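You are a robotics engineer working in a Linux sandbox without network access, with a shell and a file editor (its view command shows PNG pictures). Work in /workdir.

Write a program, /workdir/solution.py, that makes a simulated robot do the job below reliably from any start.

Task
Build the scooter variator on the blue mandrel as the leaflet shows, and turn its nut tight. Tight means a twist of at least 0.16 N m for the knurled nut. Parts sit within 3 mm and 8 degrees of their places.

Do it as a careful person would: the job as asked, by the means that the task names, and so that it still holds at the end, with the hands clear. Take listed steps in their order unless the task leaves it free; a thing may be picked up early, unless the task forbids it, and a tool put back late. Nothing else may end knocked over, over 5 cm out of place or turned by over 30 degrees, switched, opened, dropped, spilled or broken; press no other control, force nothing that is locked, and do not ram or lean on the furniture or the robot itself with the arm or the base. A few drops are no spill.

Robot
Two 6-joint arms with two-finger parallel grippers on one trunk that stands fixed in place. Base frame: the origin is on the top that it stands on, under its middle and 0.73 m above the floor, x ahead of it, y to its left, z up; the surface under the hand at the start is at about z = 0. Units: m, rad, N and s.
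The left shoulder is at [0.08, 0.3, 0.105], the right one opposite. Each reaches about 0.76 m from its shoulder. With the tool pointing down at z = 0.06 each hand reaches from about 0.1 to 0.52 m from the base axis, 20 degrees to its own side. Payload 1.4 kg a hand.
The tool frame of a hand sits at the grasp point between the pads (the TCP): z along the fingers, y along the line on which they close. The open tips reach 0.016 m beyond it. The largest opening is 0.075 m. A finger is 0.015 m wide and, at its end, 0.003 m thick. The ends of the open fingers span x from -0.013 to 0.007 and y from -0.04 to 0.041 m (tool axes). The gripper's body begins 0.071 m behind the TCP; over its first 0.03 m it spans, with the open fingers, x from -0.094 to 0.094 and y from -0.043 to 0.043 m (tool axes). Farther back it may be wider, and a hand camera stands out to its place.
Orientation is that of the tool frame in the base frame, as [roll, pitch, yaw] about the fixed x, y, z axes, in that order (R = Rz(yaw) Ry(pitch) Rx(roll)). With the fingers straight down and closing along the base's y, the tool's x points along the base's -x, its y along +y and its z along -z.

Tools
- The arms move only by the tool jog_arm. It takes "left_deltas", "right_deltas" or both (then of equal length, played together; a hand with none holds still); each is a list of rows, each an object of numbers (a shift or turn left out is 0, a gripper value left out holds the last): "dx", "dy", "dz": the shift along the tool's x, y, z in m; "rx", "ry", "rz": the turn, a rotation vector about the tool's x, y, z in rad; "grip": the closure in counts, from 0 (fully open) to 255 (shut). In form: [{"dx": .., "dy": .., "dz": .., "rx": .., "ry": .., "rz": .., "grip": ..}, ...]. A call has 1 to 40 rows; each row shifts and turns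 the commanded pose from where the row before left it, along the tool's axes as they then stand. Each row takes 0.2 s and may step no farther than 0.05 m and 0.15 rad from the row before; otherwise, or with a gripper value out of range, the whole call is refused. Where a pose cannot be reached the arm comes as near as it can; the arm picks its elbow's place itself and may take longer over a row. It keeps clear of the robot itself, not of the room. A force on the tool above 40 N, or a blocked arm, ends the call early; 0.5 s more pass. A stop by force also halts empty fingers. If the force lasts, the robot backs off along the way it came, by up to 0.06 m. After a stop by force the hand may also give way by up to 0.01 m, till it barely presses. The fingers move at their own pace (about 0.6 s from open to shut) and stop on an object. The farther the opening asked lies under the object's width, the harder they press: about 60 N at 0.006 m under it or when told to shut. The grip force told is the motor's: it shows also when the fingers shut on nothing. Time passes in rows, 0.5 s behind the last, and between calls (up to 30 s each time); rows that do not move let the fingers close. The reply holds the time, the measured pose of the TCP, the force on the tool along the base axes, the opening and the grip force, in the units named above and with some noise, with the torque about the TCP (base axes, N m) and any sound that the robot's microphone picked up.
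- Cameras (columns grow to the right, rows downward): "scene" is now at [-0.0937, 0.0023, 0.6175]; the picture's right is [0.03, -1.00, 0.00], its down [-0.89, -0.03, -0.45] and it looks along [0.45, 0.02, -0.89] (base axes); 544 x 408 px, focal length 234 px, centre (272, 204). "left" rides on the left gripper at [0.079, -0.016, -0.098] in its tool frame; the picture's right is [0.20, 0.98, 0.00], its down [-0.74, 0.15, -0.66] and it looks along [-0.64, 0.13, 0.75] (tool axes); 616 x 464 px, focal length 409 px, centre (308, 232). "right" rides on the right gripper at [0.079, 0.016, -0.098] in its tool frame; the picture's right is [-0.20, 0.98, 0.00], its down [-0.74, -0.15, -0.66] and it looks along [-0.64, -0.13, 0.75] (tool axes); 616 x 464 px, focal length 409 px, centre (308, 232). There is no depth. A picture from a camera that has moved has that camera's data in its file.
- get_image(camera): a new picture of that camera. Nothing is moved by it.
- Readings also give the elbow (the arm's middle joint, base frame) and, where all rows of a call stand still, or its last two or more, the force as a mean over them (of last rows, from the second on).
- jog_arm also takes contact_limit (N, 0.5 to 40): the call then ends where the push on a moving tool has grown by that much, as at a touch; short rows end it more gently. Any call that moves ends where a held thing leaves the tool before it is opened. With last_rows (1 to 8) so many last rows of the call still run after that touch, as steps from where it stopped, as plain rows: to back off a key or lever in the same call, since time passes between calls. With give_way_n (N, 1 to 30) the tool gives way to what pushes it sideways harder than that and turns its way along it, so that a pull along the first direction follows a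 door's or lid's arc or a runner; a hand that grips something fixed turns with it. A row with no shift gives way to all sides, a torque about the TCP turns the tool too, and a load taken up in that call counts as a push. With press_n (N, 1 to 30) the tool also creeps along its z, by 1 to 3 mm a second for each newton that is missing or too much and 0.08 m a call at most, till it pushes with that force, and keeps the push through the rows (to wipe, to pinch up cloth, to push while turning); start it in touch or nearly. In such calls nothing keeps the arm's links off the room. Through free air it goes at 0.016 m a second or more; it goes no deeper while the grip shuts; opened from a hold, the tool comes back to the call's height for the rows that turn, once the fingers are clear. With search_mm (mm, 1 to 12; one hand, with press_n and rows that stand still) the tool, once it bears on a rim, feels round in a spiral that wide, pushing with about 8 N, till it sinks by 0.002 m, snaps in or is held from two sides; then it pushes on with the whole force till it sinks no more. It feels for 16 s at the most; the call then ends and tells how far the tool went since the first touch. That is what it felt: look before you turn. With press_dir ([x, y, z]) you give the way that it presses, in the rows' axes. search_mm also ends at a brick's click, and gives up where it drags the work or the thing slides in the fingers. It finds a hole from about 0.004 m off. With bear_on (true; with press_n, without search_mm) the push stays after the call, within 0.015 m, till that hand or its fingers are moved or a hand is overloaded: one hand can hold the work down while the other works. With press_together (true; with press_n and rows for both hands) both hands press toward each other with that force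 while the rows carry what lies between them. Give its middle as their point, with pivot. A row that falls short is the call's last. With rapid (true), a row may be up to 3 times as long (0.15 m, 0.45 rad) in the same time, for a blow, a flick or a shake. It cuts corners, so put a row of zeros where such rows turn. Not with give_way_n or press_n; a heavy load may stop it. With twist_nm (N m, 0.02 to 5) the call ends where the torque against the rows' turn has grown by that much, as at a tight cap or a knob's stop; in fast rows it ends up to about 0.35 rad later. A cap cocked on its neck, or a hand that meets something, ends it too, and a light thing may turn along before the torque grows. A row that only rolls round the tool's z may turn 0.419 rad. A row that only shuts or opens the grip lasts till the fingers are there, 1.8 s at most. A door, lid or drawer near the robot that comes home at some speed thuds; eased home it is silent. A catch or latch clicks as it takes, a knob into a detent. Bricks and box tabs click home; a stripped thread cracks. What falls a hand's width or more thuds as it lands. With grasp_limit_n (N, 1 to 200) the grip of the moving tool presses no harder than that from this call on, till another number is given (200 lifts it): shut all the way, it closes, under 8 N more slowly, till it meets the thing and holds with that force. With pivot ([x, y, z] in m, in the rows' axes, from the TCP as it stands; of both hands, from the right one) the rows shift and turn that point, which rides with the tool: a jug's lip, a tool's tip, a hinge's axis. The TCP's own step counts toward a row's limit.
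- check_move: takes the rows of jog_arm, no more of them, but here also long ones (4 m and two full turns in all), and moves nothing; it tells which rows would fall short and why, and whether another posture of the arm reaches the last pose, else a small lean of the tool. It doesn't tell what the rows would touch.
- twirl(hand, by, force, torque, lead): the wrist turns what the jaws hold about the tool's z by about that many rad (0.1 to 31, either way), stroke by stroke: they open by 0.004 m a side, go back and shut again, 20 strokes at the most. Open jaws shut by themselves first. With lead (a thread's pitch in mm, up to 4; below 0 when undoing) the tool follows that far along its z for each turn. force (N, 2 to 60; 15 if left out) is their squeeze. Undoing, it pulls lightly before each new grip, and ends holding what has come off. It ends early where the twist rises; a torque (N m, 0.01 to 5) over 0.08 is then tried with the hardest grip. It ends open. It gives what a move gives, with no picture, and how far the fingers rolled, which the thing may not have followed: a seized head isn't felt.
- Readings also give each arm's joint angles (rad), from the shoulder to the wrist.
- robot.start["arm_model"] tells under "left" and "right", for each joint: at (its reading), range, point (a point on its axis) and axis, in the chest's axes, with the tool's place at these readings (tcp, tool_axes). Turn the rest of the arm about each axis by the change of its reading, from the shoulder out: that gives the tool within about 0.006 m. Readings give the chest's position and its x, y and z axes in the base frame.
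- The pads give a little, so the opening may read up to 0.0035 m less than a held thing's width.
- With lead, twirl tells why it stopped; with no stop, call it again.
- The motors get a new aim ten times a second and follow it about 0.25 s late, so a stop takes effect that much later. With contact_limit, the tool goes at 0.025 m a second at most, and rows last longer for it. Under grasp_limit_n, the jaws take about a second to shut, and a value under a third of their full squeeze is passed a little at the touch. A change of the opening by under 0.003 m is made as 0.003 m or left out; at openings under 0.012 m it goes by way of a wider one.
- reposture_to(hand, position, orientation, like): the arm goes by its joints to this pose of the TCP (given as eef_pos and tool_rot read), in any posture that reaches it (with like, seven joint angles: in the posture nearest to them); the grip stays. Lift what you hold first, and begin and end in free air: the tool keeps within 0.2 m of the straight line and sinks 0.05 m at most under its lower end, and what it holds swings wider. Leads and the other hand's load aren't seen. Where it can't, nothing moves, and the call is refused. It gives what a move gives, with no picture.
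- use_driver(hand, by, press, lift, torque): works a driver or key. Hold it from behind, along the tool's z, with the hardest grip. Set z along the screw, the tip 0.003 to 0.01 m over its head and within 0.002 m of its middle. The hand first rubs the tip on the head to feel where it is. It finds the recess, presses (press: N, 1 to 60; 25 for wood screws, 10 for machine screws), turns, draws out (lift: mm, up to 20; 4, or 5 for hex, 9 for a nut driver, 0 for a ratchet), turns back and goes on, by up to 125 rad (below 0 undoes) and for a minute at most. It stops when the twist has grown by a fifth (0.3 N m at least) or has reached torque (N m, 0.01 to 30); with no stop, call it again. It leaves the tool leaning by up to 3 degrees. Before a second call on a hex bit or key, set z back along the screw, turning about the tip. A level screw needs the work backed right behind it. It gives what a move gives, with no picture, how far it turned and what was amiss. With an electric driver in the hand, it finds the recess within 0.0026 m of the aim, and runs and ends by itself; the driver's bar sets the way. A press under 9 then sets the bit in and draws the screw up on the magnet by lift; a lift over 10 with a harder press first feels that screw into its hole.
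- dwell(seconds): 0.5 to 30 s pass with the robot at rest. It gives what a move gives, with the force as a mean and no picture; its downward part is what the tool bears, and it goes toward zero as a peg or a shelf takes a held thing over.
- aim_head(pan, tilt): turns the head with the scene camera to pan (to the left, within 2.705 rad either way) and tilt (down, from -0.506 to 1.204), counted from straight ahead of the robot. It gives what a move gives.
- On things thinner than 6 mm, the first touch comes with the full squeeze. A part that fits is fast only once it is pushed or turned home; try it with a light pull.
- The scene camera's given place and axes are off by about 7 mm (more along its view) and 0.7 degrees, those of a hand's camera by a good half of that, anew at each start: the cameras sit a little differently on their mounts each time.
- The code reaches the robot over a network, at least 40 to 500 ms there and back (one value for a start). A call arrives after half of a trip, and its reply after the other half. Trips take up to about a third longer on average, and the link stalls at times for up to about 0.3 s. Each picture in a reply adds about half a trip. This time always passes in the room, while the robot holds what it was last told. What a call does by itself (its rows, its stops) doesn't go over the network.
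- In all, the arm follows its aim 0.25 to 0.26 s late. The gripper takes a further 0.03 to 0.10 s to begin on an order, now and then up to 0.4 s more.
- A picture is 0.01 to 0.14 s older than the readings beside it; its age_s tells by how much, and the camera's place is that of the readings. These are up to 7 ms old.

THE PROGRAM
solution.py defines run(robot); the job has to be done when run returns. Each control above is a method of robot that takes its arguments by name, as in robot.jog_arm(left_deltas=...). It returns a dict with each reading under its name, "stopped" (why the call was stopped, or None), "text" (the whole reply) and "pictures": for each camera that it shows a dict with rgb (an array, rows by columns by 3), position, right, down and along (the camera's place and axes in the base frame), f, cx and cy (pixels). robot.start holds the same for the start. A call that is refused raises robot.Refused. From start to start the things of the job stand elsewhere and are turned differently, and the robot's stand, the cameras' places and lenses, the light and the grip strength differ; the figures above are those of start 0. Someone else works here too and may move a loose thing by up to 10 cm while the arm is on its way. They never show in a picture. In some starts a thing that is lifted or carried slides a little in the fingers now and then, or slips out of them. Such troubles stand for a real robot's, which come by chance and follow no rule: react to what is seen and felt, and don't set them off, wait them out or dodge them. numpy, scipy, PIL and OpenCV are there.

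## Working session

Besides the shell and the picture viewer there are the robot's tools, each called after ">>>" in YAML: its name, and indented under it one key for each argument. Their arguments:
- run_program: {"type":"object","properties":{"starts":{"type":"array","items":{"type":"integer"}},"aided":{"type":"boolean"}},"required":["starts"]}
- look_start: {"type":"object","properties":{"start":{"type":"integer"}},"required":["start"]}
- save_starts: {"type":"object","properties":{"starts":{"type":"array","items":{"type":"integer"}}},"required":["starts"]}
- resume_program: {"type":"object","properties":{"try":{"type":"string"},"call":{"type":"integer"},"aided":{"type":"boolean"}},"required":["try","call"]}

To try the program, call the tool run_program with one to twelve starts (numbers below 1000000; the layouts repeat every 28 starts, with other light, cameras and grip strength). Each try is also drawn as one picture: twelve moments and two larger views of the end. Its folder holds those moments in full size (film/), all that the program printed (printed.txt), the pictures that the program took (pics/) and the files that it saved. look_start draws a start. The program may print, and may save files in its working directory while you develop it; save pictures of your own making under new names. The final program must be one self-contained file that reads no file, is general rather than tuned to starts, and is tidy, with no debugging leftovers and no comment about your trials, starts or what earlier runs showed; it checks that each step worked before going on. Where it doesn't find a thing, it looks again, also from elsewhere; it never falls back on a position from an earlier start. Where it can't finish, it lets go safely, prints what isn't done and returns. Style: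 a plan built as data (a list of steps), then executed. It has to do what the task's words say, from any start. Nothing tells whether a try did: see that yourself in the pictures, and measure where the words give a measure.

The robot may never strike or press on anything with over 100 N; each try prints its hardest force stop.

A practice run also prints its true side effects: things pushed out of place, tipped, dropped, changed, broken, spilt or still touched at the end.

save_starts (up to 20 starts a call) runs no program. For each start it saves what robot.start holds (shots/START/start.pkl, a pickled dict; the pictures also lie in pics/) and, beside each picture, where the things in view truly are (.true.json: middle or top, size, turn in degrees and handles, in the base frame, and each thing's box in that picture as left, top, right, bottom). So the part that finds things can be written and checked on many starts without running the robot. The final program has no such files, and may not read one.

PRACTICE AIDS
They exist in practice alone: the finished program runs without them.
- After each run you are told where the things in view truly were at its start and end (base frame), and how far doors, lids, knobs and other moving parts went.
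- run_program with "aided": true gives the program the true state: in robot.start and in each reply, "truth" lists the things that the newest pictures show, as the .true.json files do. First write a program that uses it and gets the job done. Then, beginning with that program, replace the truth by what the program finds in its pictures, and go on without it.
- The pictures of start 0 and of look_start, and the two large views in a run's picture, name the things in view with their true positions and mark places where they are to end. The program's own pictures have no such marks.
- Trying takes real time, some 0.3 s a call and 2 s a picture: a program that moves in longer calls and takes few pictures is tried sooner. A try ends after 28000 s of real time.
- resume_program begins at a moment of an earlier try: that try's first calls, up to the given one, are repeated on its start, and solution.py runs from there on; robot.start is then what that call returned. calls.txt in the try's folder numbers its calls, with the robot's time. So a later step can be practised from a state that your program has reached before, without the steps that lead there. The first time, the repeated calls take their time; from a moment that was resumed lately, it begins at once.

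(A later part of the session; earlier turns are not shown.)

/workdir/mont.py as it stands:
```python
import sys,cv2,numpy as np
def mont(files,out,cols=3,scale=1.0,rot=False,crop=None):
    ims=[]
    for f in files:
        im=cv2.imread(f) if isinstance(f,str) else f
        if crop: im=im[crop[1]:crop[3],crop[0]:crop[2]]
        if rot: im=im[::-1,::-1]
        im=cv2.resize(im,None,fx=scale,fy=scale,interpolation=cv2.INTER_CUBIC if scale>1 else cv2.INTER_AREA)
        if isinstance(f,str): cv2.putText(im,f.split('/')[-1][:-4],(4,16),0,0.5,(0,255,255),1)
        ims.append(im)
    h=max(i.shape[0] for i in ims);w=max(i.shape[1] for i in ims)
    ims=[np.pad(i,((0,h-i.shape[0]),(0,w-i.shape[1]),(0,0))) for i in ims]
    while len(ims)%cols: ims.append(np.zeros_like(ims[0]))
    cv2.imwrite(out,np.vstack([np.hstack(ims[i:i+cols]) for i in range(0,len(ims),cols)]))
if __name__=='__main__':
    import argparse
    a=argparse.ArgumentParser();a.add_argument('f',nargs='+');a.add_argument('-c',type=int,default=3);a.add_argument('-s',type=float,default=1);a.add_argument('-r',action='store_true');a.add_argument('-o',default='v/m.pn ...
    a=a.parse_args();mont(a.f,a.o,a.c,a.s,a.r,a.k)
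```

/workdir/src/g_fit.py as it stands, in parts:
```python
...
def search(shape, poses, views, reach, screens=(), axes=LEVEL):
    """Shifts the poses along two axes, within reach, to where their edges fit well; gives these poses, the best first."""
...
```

```bash
cd /workdir && cat src/g_fit.py; grep -n "" runs/022_start55/notes.txt | sed -n '/ 84[0-9] /,$p' | grep -v "^.*joints" | head -150 | cut -c1-170
```

```text
# ---------------------------------------------------------------- fitting shapes to pictures

LEVEL = np.eye(3)[:2]


def freedom(shift, turn, axes=np.eye(3)):
    """How far a pose may be off along (mm) and about (degrees) these axes, as the columns of a matrix of twists."""
    return np.kron(np.eye(2), axes) * np.r_[np.multiply(shift, MM), np.multiply(turn, DEG)]


def nudge_about(pose, twist, pivot):
    return Pose(pivot).nudged(twist) @ pose.shifted(-pivot)


def visible_edges(shape, pose, view, screens, margin=0.7 * MM):
    """The shape's edge points and tangents, in its own frame, that the view shows past the screens (shape, pose)."""
    points, tangents = shape.outline(pose.inv()(view.camera.p))
    seen = view.shows(pose(points), margin)
    for screen, place in screens:
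        seen[seen] = ~screen.hides(place.inv()(pose(points[seen])), place.inv()(view.camera.p))
    seen &= norm(np.cross(tangents, unit(points - pose.inv()(view.camera.p)))) > 0.2
    return points[seen], tangents[seen]


def in_picture(view, pose, points, tangents):
    pixels = view.project(pose(points))
    return pixels, unit((view.project(pose(points + 1e-4 * tangents)) - pixels)[:, ::-1] * [1e3, -1e3])


def screens_before(shape, pose, view, screens):
    """Those of the screens that may hide something of the shape."""
    middle, size = pose(shape.middle), shape.radius + shape.height / 2
    return [(screen, place) for screen, place in screens
            if screen.hull.hides(place.inv()([middle]), place.inv()(view.camera.p), size)[0]]


def search(shape, poses, views, reach, screens=(), axes=LEVEL):
    """Shifts the poses along two axes, within reach, to where their edges fit well; gives these poses, the best first."""
    step = np.clip(reach / 9, 0.6 * MM, max(1.2 * MM, shape.radius / 12))
    line = step * np.arange(-round(reach / step), round(reach / step) + 1)
    shifts = np.array(list(itertools.product(line, line))) @ axes
    sums, counts = np.zeros((len(poses), len(shifts))), np.zeros(len(poses))
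    middle = poses[0](shape.middle)
    for view in views:
        moves = view.project(middle + shifts) - view.project(middle)
        edges = Edges(view, np.concatenate([pose(shape.hull.corners) for pose in poses]), abs(moves).max() + 6)
        field = edges.softened(max(0.5, 0.45 * step * view.f / norm(middle - view.camera.p)))
        near, outlined = screens_before(shape, poses[0], view, screens), None
        for k, pose in enumerate(poses):
            if outlined is None or norm(pose.p - outlined.p) > 5 * MM or (pose.R * outlined.R).sum() < 2.985:
                outlined, (points, tangents) = pose, visible_edges(shape, pose, view, near, min(reach / 2, 2 * MM))
            every = len(points) // 300 + 1
            if len(points):
                pixels, normals = in_picture(view, pose, points[::every], tangents[::every])
                sums[k] += every * edges.sample(field, pixels[:, None] + moves, normals)[0].sum(0)
                counts[k] += len(points)
    scores = sums / (counts + 0.3 * counts.max() + 1)[:, None]
    peaks = scores == ndimage.maximum_filter(scores.reshape(-1, len(line), len(line)), (1, 5, 5)).reshape(scores.shape)
    return [poses[k].shifted(shifts[j]) for k, j in np.argwhere(peaks)[np.argsort(-scores[peaks])[:8]]]


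Fit = namedtuple('Fit', 'pose score count')


def fit(shape, pose, views, free, screens=(), reaches=(4, 3, 2, 2, 1.5, 1.5), guess=None):
    """Moves the pose, as far as it is free, till the shape's edges lie on those in the pictures.

    With several views, each may also be a little off by itself. The guess, if given, is the middle of the freedom.
    """
    pivot, guess = (guess or pose)(shape.middle), guess or pose
    values = np.zeros(6 + 2 * len(views))
    values[:6] = np.linalg.lstsq(free, pose.shifted(-pivot) @ Pose(guess.inv()(pivot)) - Pose(R=guess.R), 1e-6)[0]
    edges = [Edges(view, pose(shape.hull.corners), 20) for view in views]
    near = [screens_before(shape, pose, view, screens) for view in views]
    slack = max(1.2, views[0].f * MM / norm(views[0].camera.p - pivot)) * (len(views) > 1)
    for turn, reach in enumerate(reaches):
        if turn % 3 == 0:
            seen = [visible_edges(shape, pose, view, screens) for view, screens in zip(views, near)]
        matrix, vector, qualities = np.eye(len(values)), -values, []
        for k, (view, (points, tangents)) in enumerate(zip(views, seen)):
            if len(points):
                own = np.r_[:6, 6 + 2 * k, 7 + 2 * k]
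                pixels, normals = in_picture(view, pose, points, tangents)
                miss, quality = edges[k].nearest(pixels + slack * values[own[6:]], normals, reach)
                local = (pose(points) - view.camera.p) @ view.camera.R
                pull = np.c_[normals, -(normals * local[:, :2]).sum(1) / local[:, 2]] * view.f / local[:, 2:]
                pull = pull @ view.camera.R.T
                slopes = np.c_[np.c_[pull, np.cross(pose(points) - pose(shape.middle), pull)] @ free, slack * normals]
                weighted = slopes.T * quality / (1 + (2 * miss / reach) ** 2)
                matrix[np.ix_(own, own)] += weighted @ slopes
                vector[own] += weighted @ miss
                qualities.append(quality)
        values = values + np.linalg.solve(matrix, vector)
        pose = nudge_about(guess, free @ values[:6], pivot)
    qualities = np.concatenate([[], *qualities])
    return Fit(pose, qualities.sum() / (len(qualities) + 10), len(qualities))


def locate(shape, poses, views, reach, free, screens=(), axes=LEVEL, count=4, **options):
    """The best of the fits that begin at the likeliest shifts of these poses."""
    return max((fit(shape, pose, views, free, screens, **options)
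                for pose in search(shape, poses, views, reach, screens, axes)[:count]), key=lambda found: found.score)
146:[465 715] part sliding pulley 0.57 842 [ 0.3  0.5  0.2  0.2  0.4 -0.2]
147:[466 718] at grip [ 0.9 -0.6 -0.8 -1.5 -0.2 -2.3]
148:[466 718] at grip [ 0.9 -0.6 -0.8 -1.5 -0.2 -2.3]
149:[467 720] gap 33.3 34.0
150:[469 722] hold sliding pulley 0.58 749 [-0.7  0.3  0.6 -0.2 -0.  -0.1]
151:[473 730] hold sliding pulley 0.58 749 [-0.  -0.1  0.1  0.2 -0.   0.1]
152:[473 730] aim [ -1.3   0.7 -44.9] 0.6
153:[478 738] hold sliding pulley 0.57 749 [ 0. -0.  0.  0.  0.  0.]
154:[478 738] aim [ 0.1  0.2 -0.5] 0.3
155:[479 740] sink 31 [ 0.2 -0.5  0.6 -3.3 -3.1 -0.9] [9.6, -6.9, 1.9]
156:[480 742] sink 21 [ 0.5 -0.2 -0.8 -2.  -1.6 -0.9] [0.8, -0.2, 1.8]
157:[481 744] sink 11 [-0.1  0.  -0.2 -4.  -3.9 -0.8] [1.4, -1.2, 1.0]
158:[482 746] sink 0 [ 0.1 -0.3  3.2 -6.5 -6.9 -1.8] [1.1, 0.5, 1.5]
159:[485 748] stack  0.46 1077 [ 0.1  0.1  1.1 -0.4  0.5 -0. ]
160:[485 748] seated sliding pulley 0.52 753 [ 0. -0. -0. -0.  0.  0.]
161:[486 752] ===== 7 put in roller 1 of 6
162:[486 752] plan roller 0 0.61 0.0015 [ 1.3  0.6  1.5  1.   1.5 -0.1] [0.8 0.4 1.4 1.  1.7 0.6]
163:[498 772] part roller 0.58 86 [-0.9 -5.1  1.3 -0.   0.1  0.4]
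164:[500 774] part roller 0.62 85 [-0.3  0.3 -0.5  0.  -0.   0.5]
165:[501 776] at grip [-0.9  0.8  0.4  6.9 -0.4 -3.3]
166:[501 776] at grip [-0.9  0.8  0.4  6.9 -0.4 -3.3]
167:[502 778] gap 14.1 15.0
168:[504 780] hold roller 0.65 46 [ 0.6  0.6 -1.7  0.6  0.   1.1]
169:[508 786] hold roller 0.6 43 [-0.8  0.1  0.8 -0.2  0.  -0.2]
170:[508 786] stack  0.58 1185 [ 2.   2.9 -0.  -0.3  0.3  0.5]
171:[508 786] aim [ -3.2   2.6 -31.7] 0.7
172:[512 792] hold roller 0.58 45 [-0.1 -0.2  0.3  0.5 -0.   0.4]
173:[512 792] stack  0.57 1136 [-0.7 -0.9  0.2 -0.4  0.4 -0.8]
174:[512 792] aim [-0.2 -3.6  1.1] 0.4
175:[515 797] hold roller 0.55 45 [-0.1  0.   0.2  0.5  0.  -0.1]
176:[515 797] stack  0.58 1089 [-0.4 -0.1  0.6 -0.5  0.4 -0.1]
177:[515 797] aim [-0.6  0.4  1.2] 0.2
178:[516 800] sink 2 [ 1.3 -1.   3.7 -3.8 -2.  -0.1] [1.9, -0.7, 6.0]
179:[518 802] hold roller 0.58 44 [-0.2  0.1  0.2  0.1  0.   0.3]
180:[518 802] stack  0.59 1115 [ 0.1  0.2  1.1 -0.5  0.4  0.1]
181:[518 802] aim [ 0.2  0.  -3.8] 0.5
182:[523 810] hold roller 0.57 44 [-0.1 -0.1  0.2  0.3  0.   0.3]
183:[523 810] stack  0.58 1106 [-0.3 -0.1  1.1 -0.5  0.5  0. ]
184:[523 810] aim [-0.2 -0.4  0.2] 0.7
185:[524 813] sink 2 [ 1.3 -0.2  0.9 -1.7 -4.3 -0.3] [1.7, -0.2, 3.9]
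186:[527 816] stack  0.53 1251 [-0.5  1.  -0.6 -0.6  0.4 -2.1]
187:[527 816] seated roller 0.49 50 [-0.  -0.2  0.2  0.1 -0.  -1.5]
188:[528 819] ===== 8 put in roller 2 of 6
189:[528 819] plan roller 0 0.66 0.0015 [1.1 0.7 1.2 1.1 1.7 0.8] [ 0.7  0.4  1.4  1.   1.3 -0.6]
190:[537 833] part roller 0.57 175 [-1.6 -3.7  0.2  0.1 -0.  10.5]
191:[540 837] part roller 0.55 52 [ 6.7  0.9 -8.  -0.1  0.   1. ]
192:[548 849] part roller 0.46 53 [ 1.7  0.9  0.6  0.1 -0.   1.1]
193:[549 852] at grip [ 0.2  0.8 -2.5 -3.6 -1.   3.6]
194:[555 862] at grip [-2.5  2.1 -3.1  3.5  0.1 -1.4]
195:[556 863] gap 0.0 15.0
196:[556 863] TROUBLE the roller was missed
197:[579 906] review roller 0.66 [-0.4  1.2  0.8]
198:[579 906] review slide 0.52 [-3.6  1.   0.4]
199:[579 906] review slide 0.45 [ 0.1 -0.5 -0.3]
200:[579 906] review roller 0.5 [-1. -0.  2.]
201:[579 906] stock roller [ 217.9 -101.2   16.3] 0.64 True
202:[580 906] plan roller 0 0.85 0.0015 [ 1.3  0.6  1.4  1.2  1.5 -1.8] [ 0.7  0.4  1.4  1.   1.3 -0.6]
203:[588 928] part roller 0.46 88 [-2.6 -2.6  1.6 -0.1 -0.  -0.7]
204:[595 938] part roller 0.57 94 [ 2.6  0.8  1.3 -0.3 -0.   1.4]
205:[596 941] at grip [ 0.1 -0.4  1.3  0.3  1.4  1.4]
206:[596 941] at grip [ 0.1 -0.4  1.3  0.3  1.4  1.4]
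207:[597 942] gap 13.9 15.0
208:[599 944] hold roller 0.55 42 [ 0.1  0.3  1.5 -0.1  0.   1.1]
209:[603 952] hold roller 0.5 40 [-0.7 -0.   1.  -0.3 -0.   0.7]
210:[603 952] stack  0.5 1289 [-0.2 -0.5  0.  -0.7  0.4  0.8]
211:[603 952] aim [ -2.1  -0.7 -26.6] 1.3
212:[607 958] hold roller 0.5 43 [ 0.4 -0.  -0.5  0.7 -0.   0.6]
213:[607 958] stack  0.51 1205 [-1.3 -1.4  0.5 -0.6  0.2 -0.5]
214:[607 958] aim [ 0.4 -1.6 -1. ] 0.5
215:[610 963] hold roller 0.46 42 [-0.5  0.   0.5  0.6  0.  -0.5]
216:[610 963] stack  0.51 1192 [-0.9 -1.1  0.4 -0.6  0.3  0. ]
217:[610 963] aim [-0.8  0.7 -0.9] 0.7
218:[613 968] hold roller 0.52 44 [ 0.6  0.1 -0.6  0.3 -0.   0.6]
219:[613 968] stack  0.51 1198 [-0.6 -0.5  0.2 -0.5  0.2 -0.1]
220:[613 968] aim [ 0.3 -0.7 -1. ] 0.6
221:[621 980] hold roller 0.54 44 [ 0.1 -0.3 -0.1  0.7 -0.  -0.1]
222:[621 980] stack  0.52 1175 [-0.5 -0.4 -0.2 -0.5  0.3  0.1]
223:[621 980] aim [ 2.7  0.4 -0.5] 0.7
224:[629 993] hold roller 0.54 45 [ 0.3  0.2 -0.4 -0.6  0.   0.3]
225:[629 993] stack  0.5 1207 [-0.4 -0.6 -0.5 -0.5  0.3 -0. ]
226:[629 993] aim [-1.7  0.3 -1.5] 0.9
227:[637 1006] hold roller 0.54 43 [-0.8 -0.   0.9 -0.1  0.  -0.4]
228:[637 1006] stack  0.52 1223 [-0.1 -0.1 -0.2 -0.4  0.2 -0.1]
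229:[637 1006] aim [-0.4 -1.6  4.3] 0.6
230:[645 1021] sink 5 [ 0.2 -0.3  0.6 -4.9 -0.4 -1.6] [5.5, -1.6, 4.1]
231:[648 1024] stack  0.49 1291 [-0.4 -0.2  0.1 -0.6  0.2  1.8]
232:[648 1024] seated roller 0.59 45 [-0.4 -0.3 -0.2  0.  -0.1 -0.5]
233:[649 1027] ===== 9 put in roller 3 of 6
234:[649 1027] turn 60 3.0 0.7007931541696577
235:[661 1054] stack  0.45 870 [0.4 1.4 1.3 0.2 0.3 0.5]
236:[667 1065] stack  0.48 763 [ 2.3  1.6  0.1 -0.9  0.5  0.2]
237:[667 1065] plan roller 0 1.1 0.0015 [0.9 0.8 1.2 0.7 1.8 0.5] [0.8 0.4 1.4 1.  1.7 0.6]
238:[678 1084] part roller 0.53 86 [-0.4 -1.4  2.6  0.  -0.  -2.1]
239:[679 1086] at grip [-1.3  1.9 -2.7  8.6  4.7 -4.2]
240:[682 1092] at grip [ 0.2  1.1 -0.4 -0.2 -1.6 -4.5]
241:[683 1093] gap 13.9 15.0
242:[685 1095] hold roller 0.56 43 [-1.2  0.1  2.7 -0.  -0.  -0.1]
243:[689 1101] hold roller 0.43 40 [-0.7  0.   1.  -0.2  0.  -1. ]
244:[689 1101] stack  0.49 1402 [ 1.9  0.5 -0.2 -0.3  0.9  0.3]
245:[689 1101] aim [ -1.4  -0.5 -29.7] 1.2
246:[694 1109] hold roller 0.52 42 [-0.2  0.2  0.3  0.1  0.   0.5]
247:[694 1109] stack  0.49 1260 [ 0.  -1.3  0.7  0.1  0.6 -0.2]
248:[694 1109] aim [-0.4 -2.2  1.6] 0.5
249:[698 1116] hold roller 0.51 42 [ 0.1  0.4 -0.1  0.5 -0.   0.7]
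250:[698 1116] stack  0.49 1252 [-0.1 -0.5  0.8  0.   0.6 -0.1]
251:[698 1116] aim [ 0.4 -0.3 -1.4] 0.8
252:[699 1120] sink 3 [ 0.9 -0.9  1.5 -5.4 -2.9 -3.6] [1.6, 1.0, 4.2]
253:[702 1122] stack  0.49 1431 [ 0.1 -0.1  0.1 -0.   0.5  3.5]
254:[702 1122] seated roller 0.57 70 [-0.1 -0.7  0.2 -0.9  0.1  1.6]
255:[703 1125] ===== 10 put in roller 4 of 6
256:[703 1125] turn 60 3.0 0.705739492875682
257:[709 1140] stack  0.49 1437 [-0.   0.1  1.  -0.3  0.3 -0.1]
258:[717 1154] stack  0.43 1377 [-0.1 -0.1 -0.3 -0.4  0.5 -3. ]
259:[719 1154] plan roller 2 0.83 0.0 [ 1.3  0.7  1.3  0.5  1.1 -0.5] [0.8 0.4 1.4 1.  1.7 0.6]
260:[733 1178] part roller 0.46 86 [-4.1 -7.3  6.2  0.1  0.1 -2.2]
261:[739 1187] part roller 0.47 116 [ 0.9  4.6  2.1 -0.1 -0.1  3.8]
262:[747 1199] part roller 0.48 87 [ 0.6  0.9 -0.7  0.   0.1 -0.3]
263:[747 1199] TROUBLE the roller has been moved
264:[773 1214] stage roller right 0 0.04 0.0 [468.7 -39.1  14.7] [121.3  30.4  25.5]
265:[780 1237] part roller 0.58 86 [ 1.3  0.2 -5.6 -0.  -0.  -1.4]
266:[781 1239] at grip [-0.4 -1.1 -1.2  1.9  3.8  1.1]
267:[781 1239] at grip [-0.4 -1.1 -1.2  1.9  3.8  1.1]
268:[782 1240] gap 13.7 15.0
269:[784 1243] hold roller 0.57 44 [-0.5 -0.3  0.8 -0.4  0.   0.1]
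270:[789 1250] hold roller 0.57 45 [-0.6 -0.1  1.2 -0.4  0.  -0.9]
271:[792 1255] put down [ 0.6  2.6  0.4  6.3 -2.2  1.8]
272:[795 1258] part roller 0.55 88 [-0.5 -1.7  1.   0.   0.1 -0.3]
273:[801 1266] plan roller 0 0.62 0.0015 [ 1.3  0.2  2.   1.   1.5 -0.3] [0.8 0.4 1.4 1.  1.7 0.6]
274:[809 1281] part roller 0.66 155 [-2.1 -3.3  3.6 -0.  -0.3  2.6]
275:[813 1287] part roller 0.67 87 [-0.1  0.4  0.4  0.   0.4 -2.9]
276:[814 1289] at grip [ 0.2  0.8 -0.1 -1.3  3.2 -1.3]
277:[814 1289] at grip [ 0.2  0.8 -0.1 -1.3  3.2 -1.3]
278:[815 1290] gap 13.7 15.0
279:[817 1293] hold roller 0.58 41 [-1.2  0.1  2.4  0.5 -0.   0. ]
280:[821 1299] hold roller 0.45 41 [-1.  -0.1  1.2  0.5 -0.  -0.9]
281:[821 1299] stack  0.51 1332 [1.8 1.9 0.1 0.1 0.3 0.3]
282:[821 1299] aim [ -1.4   1.3 -28.7] 1.5
283:[830 1313] hold roller 0.53 42 [-0.6  0.5  0.7 -0.6 -0.   1.1]
284:[830 1313] stack  0.52 1250 [-0.6 -0.4  0.6 -0.1  0.3  0. ]
285:[830 1313] aim [-0.8 -3.9  0.9] 1.5
286:[838 1326] hold roller 0.52 41 [-0.6  0.1  0.9  0.4 -0.   0.1]
287:[838 1326] stack  0.52 1223 [-0.6 -0.4  1.1 -0.2  0.4  0.1]
288:[838 1326] aim [-0.7 -0.7  1.1] 0.4
289:[841 1331] hold roller 0.56 41 [-0.1  0.1  0.2  0.4 -0.   0. ]
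290:[841 1331] stack  0.53 1234 [-0.1  0.   0.8 -0.2  0.4 -0. ]
291:[841 1331] aim [ 0.  -0.2 -1. ] 0.5
292:[842 1335] sink 3 [ 0.4 -0.2 -2.  -1.2 -1.4  1.2] [-0.7, 4.0, 0.8]
293:[845 1338] stack  0.5 1383 [ 0.1 -0.1  0.1 -0.2  0.3 -1.3]
294:[845 1338] seated roller 0.45 52 [-0.  -0.   0.8  0.3 -0.1 -2. ]
295:[846 1340] ===== 11 put in roller 5 of 6
```

```bash
cd /workdir && sed -n '295,420p' runs/022_start55/notes.txt | cut -c1-150 | grep -v "hold roller\| stack  " | head -70; cd runs/022_start55/ov; python ../../../mont.py 0979_hold.jpg 0979_stack.jpg 0983_seated.jpg 0983_stack.jpg 1004_again.jpg 1129_again.jpg 1160_again.jpg 1015_stack.jpg -c 4 -s 1; ls v 2>/dev/null
```

```text
[846 1340] ===== 11 put in roller 5 of 6
[846 1340] turn 60 3.0 0.6994209683329795
[925 1374] stage roller left 24 0.75 0.0 [ 120.1 -250.8   17.2] [294.1 143.4  21.3]
[933 1408] part roller 0.67 188 [ 1.3 -2.1 -3.1  0.   0.1 -1.7]
[939 1417] part roller 0.64 185 [ 0.1 -0.1  1.   0.1  0.1 -0. ]
[940 1419] at grip [ -1.1  -0.   -5.3  -5.2 -12.   -1.2]
[946 1430] at grip [-1.2  0.1 -5.3  4.7 -0.6  2.1]
[947 1432] gap 17.9 20.0
[956 1447] put down [-1.2  0.2 -1.6  0.8  3.7  0.1]
[959 1450] part roller 0.7 187 [ 0.9 -1.9 -1.6  0.  -0.2 -0.6]
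[959 1450] plan roller 0 0.63 0.0015 [ 0.6  0.3  1.9  1.   1.5 -0.6] [0.8 0.4 1.4 1.  1.7 0.6]
[965 1459] part roller 0.64 94 [-1.9 -2.6  1.2 -0.1  0.4  1.5]
[968 1463] part roller 0.61 86 [ 0.1 -1.  -1.9  0.   0.  -1. ]
[969 1466] at grip [-0.1 -0.  -1.1  2.5  1.9  3.5]
[969 1466] at grip [-0.1 -0.  -1.1  2.5  1.9  3.5]
[970 1467] gap 14.1 15.0
[976 1475] aim [ -0.6  -1.4 -27.4] 1.0
[979 1479] aim [ 0.2 -0.5  0.6] 0.8
[980 1482] sink 5 [ 0.4 -2.2  1.4 -1.3 -3.3 -0.1] [0.1, 0.7, 3.3]
[983 1485] seated roller 0.23 57 [ 0.3 -0.3  1.7 -0.9  0.1  2.9]
[983 1485] TROUBLE the roller is not seen in its seat
[992 1500] search  0.55 1966 [-0.4  1.1 -1.  -0.  -0.3  0.4]
[1004 1522] again roller 0.35 370 [ -0.3  -0.6  -1.   12.5 108.7  -0.2]
[1004 1522] ===== 12 put in roller 6 of 6
[1004 1522] turn 120 3.0 0.7973769352023277
[1042 1592] stage roller right 0 0.07 0.0 [ 322.  -312.9    8.8] [121.3  30.4  25.5]
[1051 1612] part roller 0.62 88 [ 2.   1.7 -2.4 -0.1 -0.3 -1.4]
[1052 1614] at grip [-1.2 -0.8 -0.   3.3  3.8 -0.6]
[1052 1614] at grip [-1.2 -0.8 -0.   3.3  3.8 -0.6]
[1053 1615] gap 13.9 15.0
[1063 1628] put down [-0.5  1.4  2.   6.2  1.5  0.6]
[1066 1632] part roller 0.53 87 [-0.3 -1.1 -4.5 -0.  -0.1 -0.4]
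[1073 1639] plan roller 0 0.61 0.0015 [ 1.4  0.4  1.8  1.1  1.6 -0.3] [ 0.7  0.4  1.4  1.   1.4 -0.5]
[1083 1657] part roller 0.55 99 [-2.6 -8.1  8.5 -0.  -0.2  1.8]
[1087 1663] part roller 0.58 88 [-0.5  0.2  1.   0.   0.2 -2.8]
[1088 1665] at grip [ 0.2  0.6 -1.   0.8  2.2 -5. ]
[1088 1665] at grip [ 0.2  0.6 -1.   0.8  2.2 -5. ]
[1089 1666] gap 13.7 15.0
[1095 1674] aim [ -0.9  -0.4 -27. ] 0.6
[1104 1689] aim [-1.9 -1.1  1.4] 0.4
[1106 1692] aim [-1.  -0.2  1.1] 0.6
[1108 1695] aim [-0.5  0.2  0.5] 1.1
[1109 1698] sink 3 [-0.2  0.1 -1.2  4.   1.8  2.2] [8.4, -4.4, 2.0]
[1112 1702] seated roller 0.58 47 [-0.5 -0.3 -0.  -0.   0.  -0.9]
[1113 1704] ===== 13 check the rollers
[1117 1711] search  0.55 2096 [-0.8  2.4 -0.8  0.2 -0.5  0.2]
[1129 1734] again roller 0.63 193 [  0.5   0.5  -0.1 -85.1  69.7  -0.1]
[1129 1734] again roller 0.43 212 [-0.7  1.1  8.2 -2.3 -2.7  1.1]
[1129 1734] again roller 0.61 279 [  -0.1   -0.5   -0.9  -17.7 -108.5   -3. ]
[1129 1734] again roller 0.58 273 [  0.2   0.   -1.3 104.   38.2  -0. ]
[1129 1734] again roller 0.58 234 [   0.3    0.6   -1.6 -103.3  -38.8    0.2]
[1129 1734] again roller 0.61 278 [  0.3   0.2  -1.5  20.4 108.5   0.6]
[1129 1734] turn -60 3.0 0.7166825070056806
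[1141 1757] TROUBLE the roller cannot be taken to its place
[1148 1793] search  0.54 2095 [-0.3  2.3 -1.7 -0.1 -0.5  0.3]
[1160 1815] again roller 0.3 345 [-26.5   5.9  -6.    1.    7.4  62. ]
[1172 1834] stock roller [349.7 -53.3  10. ] 0.27 True
[1172 1834] stock roller [424. -27.  10.] 0.27 True
[1273 1984] review ramp plate 0.76 [ 0.3 -0.2  0.3]
[1273 1984] review spacer 0.65 [-0.3  0.2  0.2]
[1273 1984] review nut 0.61 [-0.1  0.2 -0.2]
[1273 1984] review slide 0.42 [ 3.6 -1.1 -0.7]
[1273 1984] review slide 0.49 [-1.2 -0.4  0.9]
[1363 2106] review ramp plate 0.77 [-0.9  1.  -0. ]
[1363 2106] review spacer 0.67 [-0.3  0.3 -0.2]
[1363 2106] review nut 0.68 [-1.   0.5 -1.7]
[1363 2106] review slide 0.42 [0.2 0.2 1.2]
[1363 2106] review slide 0.51 [-0.9  0.4  1.1]
[1363 2106] review slide 0.49 [ 0.4  0.4 -1. ]
[1449 2220] review ramp plate 0.79 [0.1 0.1 0.2]
```

```bash
cd /workdir && python mont.py runs/022_start55/ov/{0979_hold,0979_stack,0983_seated,0983_stack,1004_again,1129_again,1160_again,1015_stack}.jpg -c 4 -s 1; ls -la v/m.png
```

```text
-rw-r--r-- 1 agent agent 1432874 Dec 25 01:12 v/m.png
```

View /workdir/v/m.png

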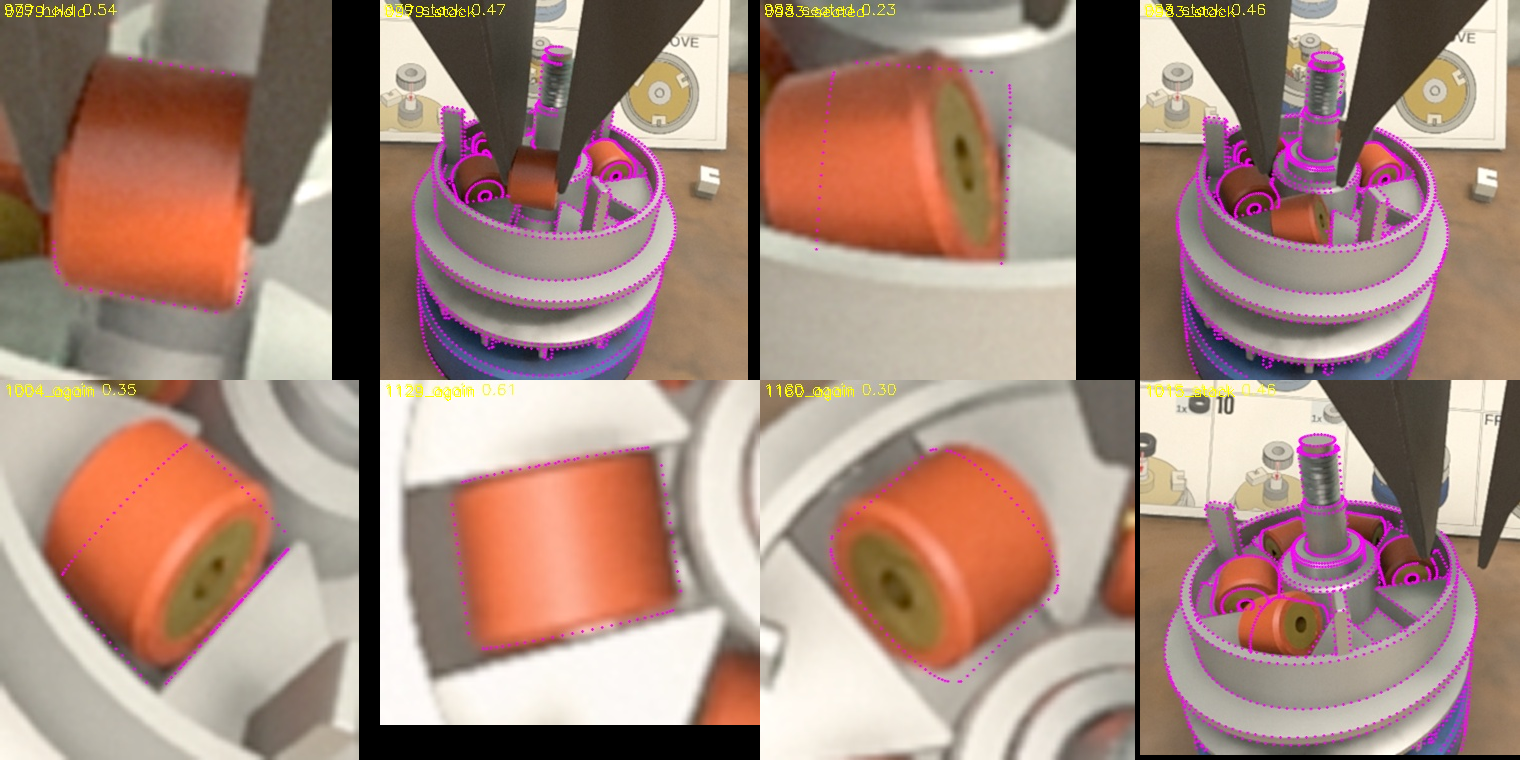

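```bash
cd /workdir && cat > u30.py <<'E'
import glob,re,numpy as np
rows=[]
for f in sorted(glob.glob('runs/02[012]_start*/notes.txt')+glob.glob('runs/019_start*/notes.txt')):
    step='';last=None;plan=None
    for l in open(f):
        if '=====' in l: step=l
        if 'roller' not in step: continue
        if ' plan roller' in l: plan=l.split('plan roller')[1].split('[')[0].split()
        if ' sink ' in l:
            m=re.search(r'sink (-?\d+) \[(.*?)\]',l); v=list(map(float,m[2].split()))
            if last: rows.append((f[5:16],*last,'redo'))
            last=(l.split()[0],plan[0],round(float(plan[2])*1e3,1),int(m[1]),v[0],v[1],v[2])
        if 'seated roller' in l and last:
            rows.append((f[5:16],*last,float(l.split('seated roller')[1].split()[0])));last=None
import collections
print(len(rows),collections.Counter(r[4] for r in rows if r[-1]!='redo'))
for r in rows:
    if r[-1]=='redo' or r[-1]<0.42 or r[4]+r[7]>4.2 or np.hypot(r[5],r[6])>1.8: print(*r, ' total',round(r[4]+r[7],1))
E
python u30.py
```

```text
164 Counter({0: 63, 3: 30, 2: 29, 5: 28})
019_start29 [532 0 0.0 0 0.6 -0.1 3.5 redo  total 3.5
019_start29 [539 0 0.0 0 0.3 -0.0 -0.1 0.36  total -0.1
019_start29 [816 0 0.0 0 -0.8 1.3 7.2 redo  total 7.2
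019_start29 [829 0 0.0 0 0.3 0.3 0.6 0.4  total 0.6
019_start31 [602 0 0.0 0 -0.4 -0.5 0.3 0.4  total 0.3
019_start32 [393 0 1.5 5 1.5 -0.3 1.5 0.51  total 6.5
019_start32 [434 0 1.5 0 0.8 -0.3 -1.2 0.35  total -1.2
019_start32 [510 0 1.5 5 1.6 -0.1 1.0 0.54  total 6.0
019_start32 [666 0 0.0 0 0.3 0.5 3.5 redo  total 3.5
019_start34 [426 0 0.0 0 0.5 -0.0 0.9 0.41  total 0.9
019_start34 [487 0 0.0 0 0.5 -0.8 5.5 redo  total 5.5
019_start34 [494 0 0.0 0 0.8 -0.4 -0.4 0.39  total -0.4
019_start34 [692 0 1.5 5 0.2 -0.1 0.8 0.57  total 5.8
019_start35 [586 0 0.0 3 0.4 -0.7 -0.3 0.38  total 2.7
019_start35 [646 0 0.0 0 0.5 -0.3 1.0 0.41  total 1.0
019_start36 [392 0 0.0 5 -0.3 -0.3 -0.1 0.47  total 4.9
019_start36 [530 0 1.5 5 0.5 -0.3 -0.6 0.52  total 4.4
019_start38 [373 0 0.0 0 0.5 0.2 0.6 0.41  total 0.6
019_start38 [404 0 1.5 5 -0.6 -0.3 1.5 0.64  total 6.5
019_start38 [476 0 1.5 5 0.6 1.5 0.6 0.55  total 5.6
019_start38 [508 0 0.0 5 -0.4 -0.3 -0.2 0.54  total 4.8
019_start40 [346 0 0.0 0 0.8 -0.2 0.5 0.41  total 0.5
019_start40 [412 0 0.0 0 0.1 -1.0 0.1 0.36  total 0.1
019_start40 [550 0 1.5 0 0.0 -0.1 1.5 0.41  total 1.5
019_start40 [793 0 0.0 2 -0.3 -0.5 -0.1 0.41  total 1.9
020_start35 [443 0 1.5 5 -0.5 -0.3 0.0 0.59  total 5.0
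020_start35 [760 0 0.0 2 1.2 -0.3 0.4 0.4  total 2.4
020_start35 [822 0 0.0 0 -0.6 -2.0 1.5 0.42  total 1.5
020_start35 [890 0 0.0 0 0.8 -0.2 3.2 redo  total 3.2
020_start35 [899 0 0.0 0 0.5 -0.5 2.2 0.36  total 2.2
020_start36 [442 0 0.0 2 1.0 -0.2 1.0 0.39  total 3.0
020_start36 [473 0 1.5 5 0.4 -0.3 0.3 0.55  total 5.3
020_start37 [438 0 0.0 3 1.0 -0.2 0.7 0.4  total 3.7
020_start37 [471 0 0.0 5 0.9 -0.1 2.1 0.4  total 7.1
020_start38 [432 0 0.0 5 1.7 0.4 -0.2 0.47  total 4.8
020_start38 [558 0 0.0 0 0.7 -0.9 1.7 0.41  total 1.7
020_start38 [595 0 0.0 5 1.1 -0.7 1.6 0.48  total 6.6
020_start42 [490 0 0.0 2 -0.2 -0.2 -0.3 0.41  total 1.7
021_start34 [403 0 0.0 0 0.7 -0.6 1.4 0.39  total 1.4
021_start34 [557 0 1.5 3 1.0 0.5 1.4 0.71  total 4.4
021_start34 [641 0 0.0 0 0.4 0.4 -0.8 0.37  total -0.8
021_start34 [705 0 0.0 0 -0.2 -0.6 4.6 redo  total 4.6
021_start34 [714 0 0.0 0 -0.0 -0.3 5.1 redo  total 5.1
021_start34 [723 0 0.0 0 -0.4 -0.5 0.8 0.29  total 0.8
021_start43 [421 0 0.0 0 1.4 0.7 1.1 0.41  total 1.1
021_start43 [520 0 1.5 5 0.5 -0.3 0.4 0.61  total 5.4
021_start43 [580 0 0.0 5 0.7 -0.2 2.0 0.39  total 7.0
021_start44 [498 0 0.0 0 0.5 -0.6 1.5 0.35  total 1.5
021_start44 [531 0 0.0 0 0.5 0.3 0.2 0.41  total 0.2
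021_start46 [422 0 0.0 0 2.1 0.4 0.4 0.49  total 0.4
021_start46 [458 0 0.0 5 0.9 -0.8 1.8 0.48  total 6.8
021_start46 [546 0 1.5 5 -0.1 0.7 -0.2 0.59  total 4.8
021_start46 [686 0 0.0 5 0.4 -0.1 0.1 0.52  total 5.1
021_start47 [700 0 1.5 2 -1.7 -0.5 5.7 redo  total 7.7
021_start47 [717 0 1.5 2 0.2 0.4 2.5 0.61  total 4.5
021_start48 [545 0 0.0 5 2.0 -0.1 -0.2 0.49  total 4.8
021_start48 [572 0 0.0 0 1.1 -0.3 3.3 redo  total 3.3
021_start48 [578 0 0.0 0 0.2 -0.2 0.7 0.4  total 0.7
021_start48 [809 0 0.0 2 0.4 0.4 2.8 0.55  total 4.8
021_start49 [506 0 1.5 5 -1.0 0.9 -0.7 0.62  total 4.3
021_start49 [815 1 1.5 3 1.3 0.6 3.1 redo  total 6.1
022_start51 [476 0 1.5 5 0.7 -0.2 0.9 0.61  total 5.9
022_start51 [524 1 1.5 3 0.6 0.3 2.3 0.5  total 5.3
022_start52 [428 0 0.0 2 1.1 -0.7 1.9 0.31  total 3.9
022_start52 [460 0 1.5 5 1.1 0.1 2.3 0.49  total 7.3
022_start52 [489 0 1.5 5 0.3 -0.1 1.2 0.53  total 6.2
022_start52 [527 0 0.0 0 0.3 -0.8 0.8 0.31  total 0.8
022_start52 [592 0 0.0 0 -1.6 0.4 6.5 redo  total 6.5
022_start52 [598 0 0.0 0 0.1 -0.6 0.3 0.33  total 0.3
022_start53 [462 0 0.0 3 0.8 -1.6 2.7 0.54  total 5.7
022_start53 [537 0 0.0 5 1.3 -0.5 1.3 0.0  total 6.3
022_start53 [596 0 0.0 0 1.3 -0.8 1.4 0.39  total 1.4
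022_start53 [681 0 1.5 0 1.8 -1.1 3.1 redo  total 3.1
022_start53 [1051 0 0.0 0 -2.0 1.3 10.7 redo  total 10.7
022_start53 [1060 0 0.0 0 -0.4 -0.4 2.7 0.33  total 2.7
022_start54 [359 0 0.0 5 0.2 -0.1 2.9 0.49  total 7.9
022_start55 [516 0 1.5 2 1.3 -1.0 3.7 redo  total 5.7
022_start55 [645 0 1.5 5 0.2 -0.3 0.6 0.59  total 5.6
022_start55 [699 0 1.5 3 0.9 -0.9 1.5 0.57  total 4.5
022_start55 [980 0 1.5 5 0.4 -2.2 1.4 0.23  total 6.4
```

```bash
cd /workdir && awk -F'[][ ]' '$2>=500 && $2<=600' runs/022_start53/notes.txt | cut -c1-140 | head -50; ls runs/022_start53/ov | grep jpg | sed -n '/05[3-6]/p' | tr '\n' ' '
```

```text
[503 770] at grip [-0.5 -2.   1.6 -0.1  1.6  1.3]
[504 771] gap 13.9 15.0
[506 774] hold roller 0.68 56 [ 7.8  0.8 -8.5 -0.1  0.   0.8]
[512 783] hold roller 0.56 57 [-0.1  0.1  0.2 -0.3 -0.  -0.3]
[512 783] stack  0.48 567 [ 1.   0.2  0.2 -0.3  0.5  0.8]
[512 783] aim [  0.6  -1.4 -36.7] 0.3
[521 798] stack  0.38 526 [-1.8 -0.9  0.4  0.2  0.9 -5.5]
[521 798] aim [-0.1 -1.9  0.1] 5.6
[525 806] stack  0.39 522 [-2.3 -0.   0.3  0.1  1.   2.1]
[525 806] aim [-2.4 -1.1 -0.9] 2.2
[529 812] stack  0.36 610 [-0.2 -0.2  1.1 -0.3  0.9  0.9]
[529 812] aim [ 1.9 -0.1  1.8] 1.0
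[535 823] stack  0.38 519 [-0.4 -0.2  0.4 -0.   1.1  0.4]
[535 823] aim [-0.7  0.  -1.3] 0.6
[537 826] sink 5 [ 1.3 -0.5  1.3 -1.3 -4.1  0.3] [-1.0, 4.4, 6.1]
[540 829] stack  0.37 540 [ 0.2  0.5  1.3  0.2  1.  -6.3]
[540 829] seated roller 0.0 0 [0. 0. 0. 0. 0. 0.]
[540 829] TROUBLE the roller is not seen in its seat
[549 846] search  0.52 1861 [ 2.1  2.9  0.2 -0.4 -0.3  0.4]
[561 868] stack  0.48 1448 [ 0.5 -1.5  0.2 -0.2  0.5 -0.3]
[561 868] stack  0.54 1513 [-2.1 -0.8  0.5  0.5  0.4  0.2]
[561 868] stack  0.48 1449 [-0.5 -1.1 -0.5 -0.4  0.6 -0. ]
[561 868] again roller 0.5 279 [  1.4  -0.   -3.7 153.5  45.4  -3.4]
[561 868] ===== 9 put in roller 3 of 6
[561 868] plan roller 0 0.61 0.0 [1.2 0.7 1.3 0.6 2.2 0.8] [0.7 0.5 1.4 1.1 1.7 0.5]
[571 891] part roller 0.41 85 [-0.6 -0.6  4.9 -0.1  0.  -0.7]
[572 893] at grip [ 0.9  1.9 -1.5  3.2  2.4  1.5]
[577 901] at grip [-0.5 -1.2  1.4 -1.9  0.9 -1.2]
[578 902] gap 14.0 15.0
[580 905] hold roller 0.39 39 [-1.2  0.1  4.  -0.2  0.   0.3]
[584 910] hold roller 0.51 38 [-0.2  0.1 -0.1  0.1  0.  -0. ]
[584 910] stack  0.45 1157 [ 0.7 -0.6 -0.  -0.1  0.3  0.5]
[584 910] aim [  0.8   0.3 -30.9] 0.3
[593 925] stack  0.43 1284 [-0.4 -1.4  0.3  0.   0.2 -0.3]
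[593 925] aim [ 0.1 -0.8  0.6] 0.4
[595 928] stack  0.44 1279 [-0.3 -1.1  0.3  0.1  0.2  0.1]
[595 928] aim [ 0.  -0.4  0.5] 0.1
[596 931] sink 0 [ 1.3 -0.8  1.4 -0.9 -2.7 -2.9] [8.7, -7.6, 2.7]
[599 934] stack  0.44 1287 [-0.3 -0.6 -0.4 -0.3  0.2 -3.5]
[599 934] seated roller 0.39 28 [-0.3  0.2 -1.1 -0.1  0.   0.9]
[600 937] ===== 10 put in roller 4 of 6
0535_stack.jpg 0540_seated.jpg 0540_stack.jpg 0549_search.jpg 0561_again.jpg 0561_stack.jpg 1053_stack.jpg 1056_stack.jpg 
```

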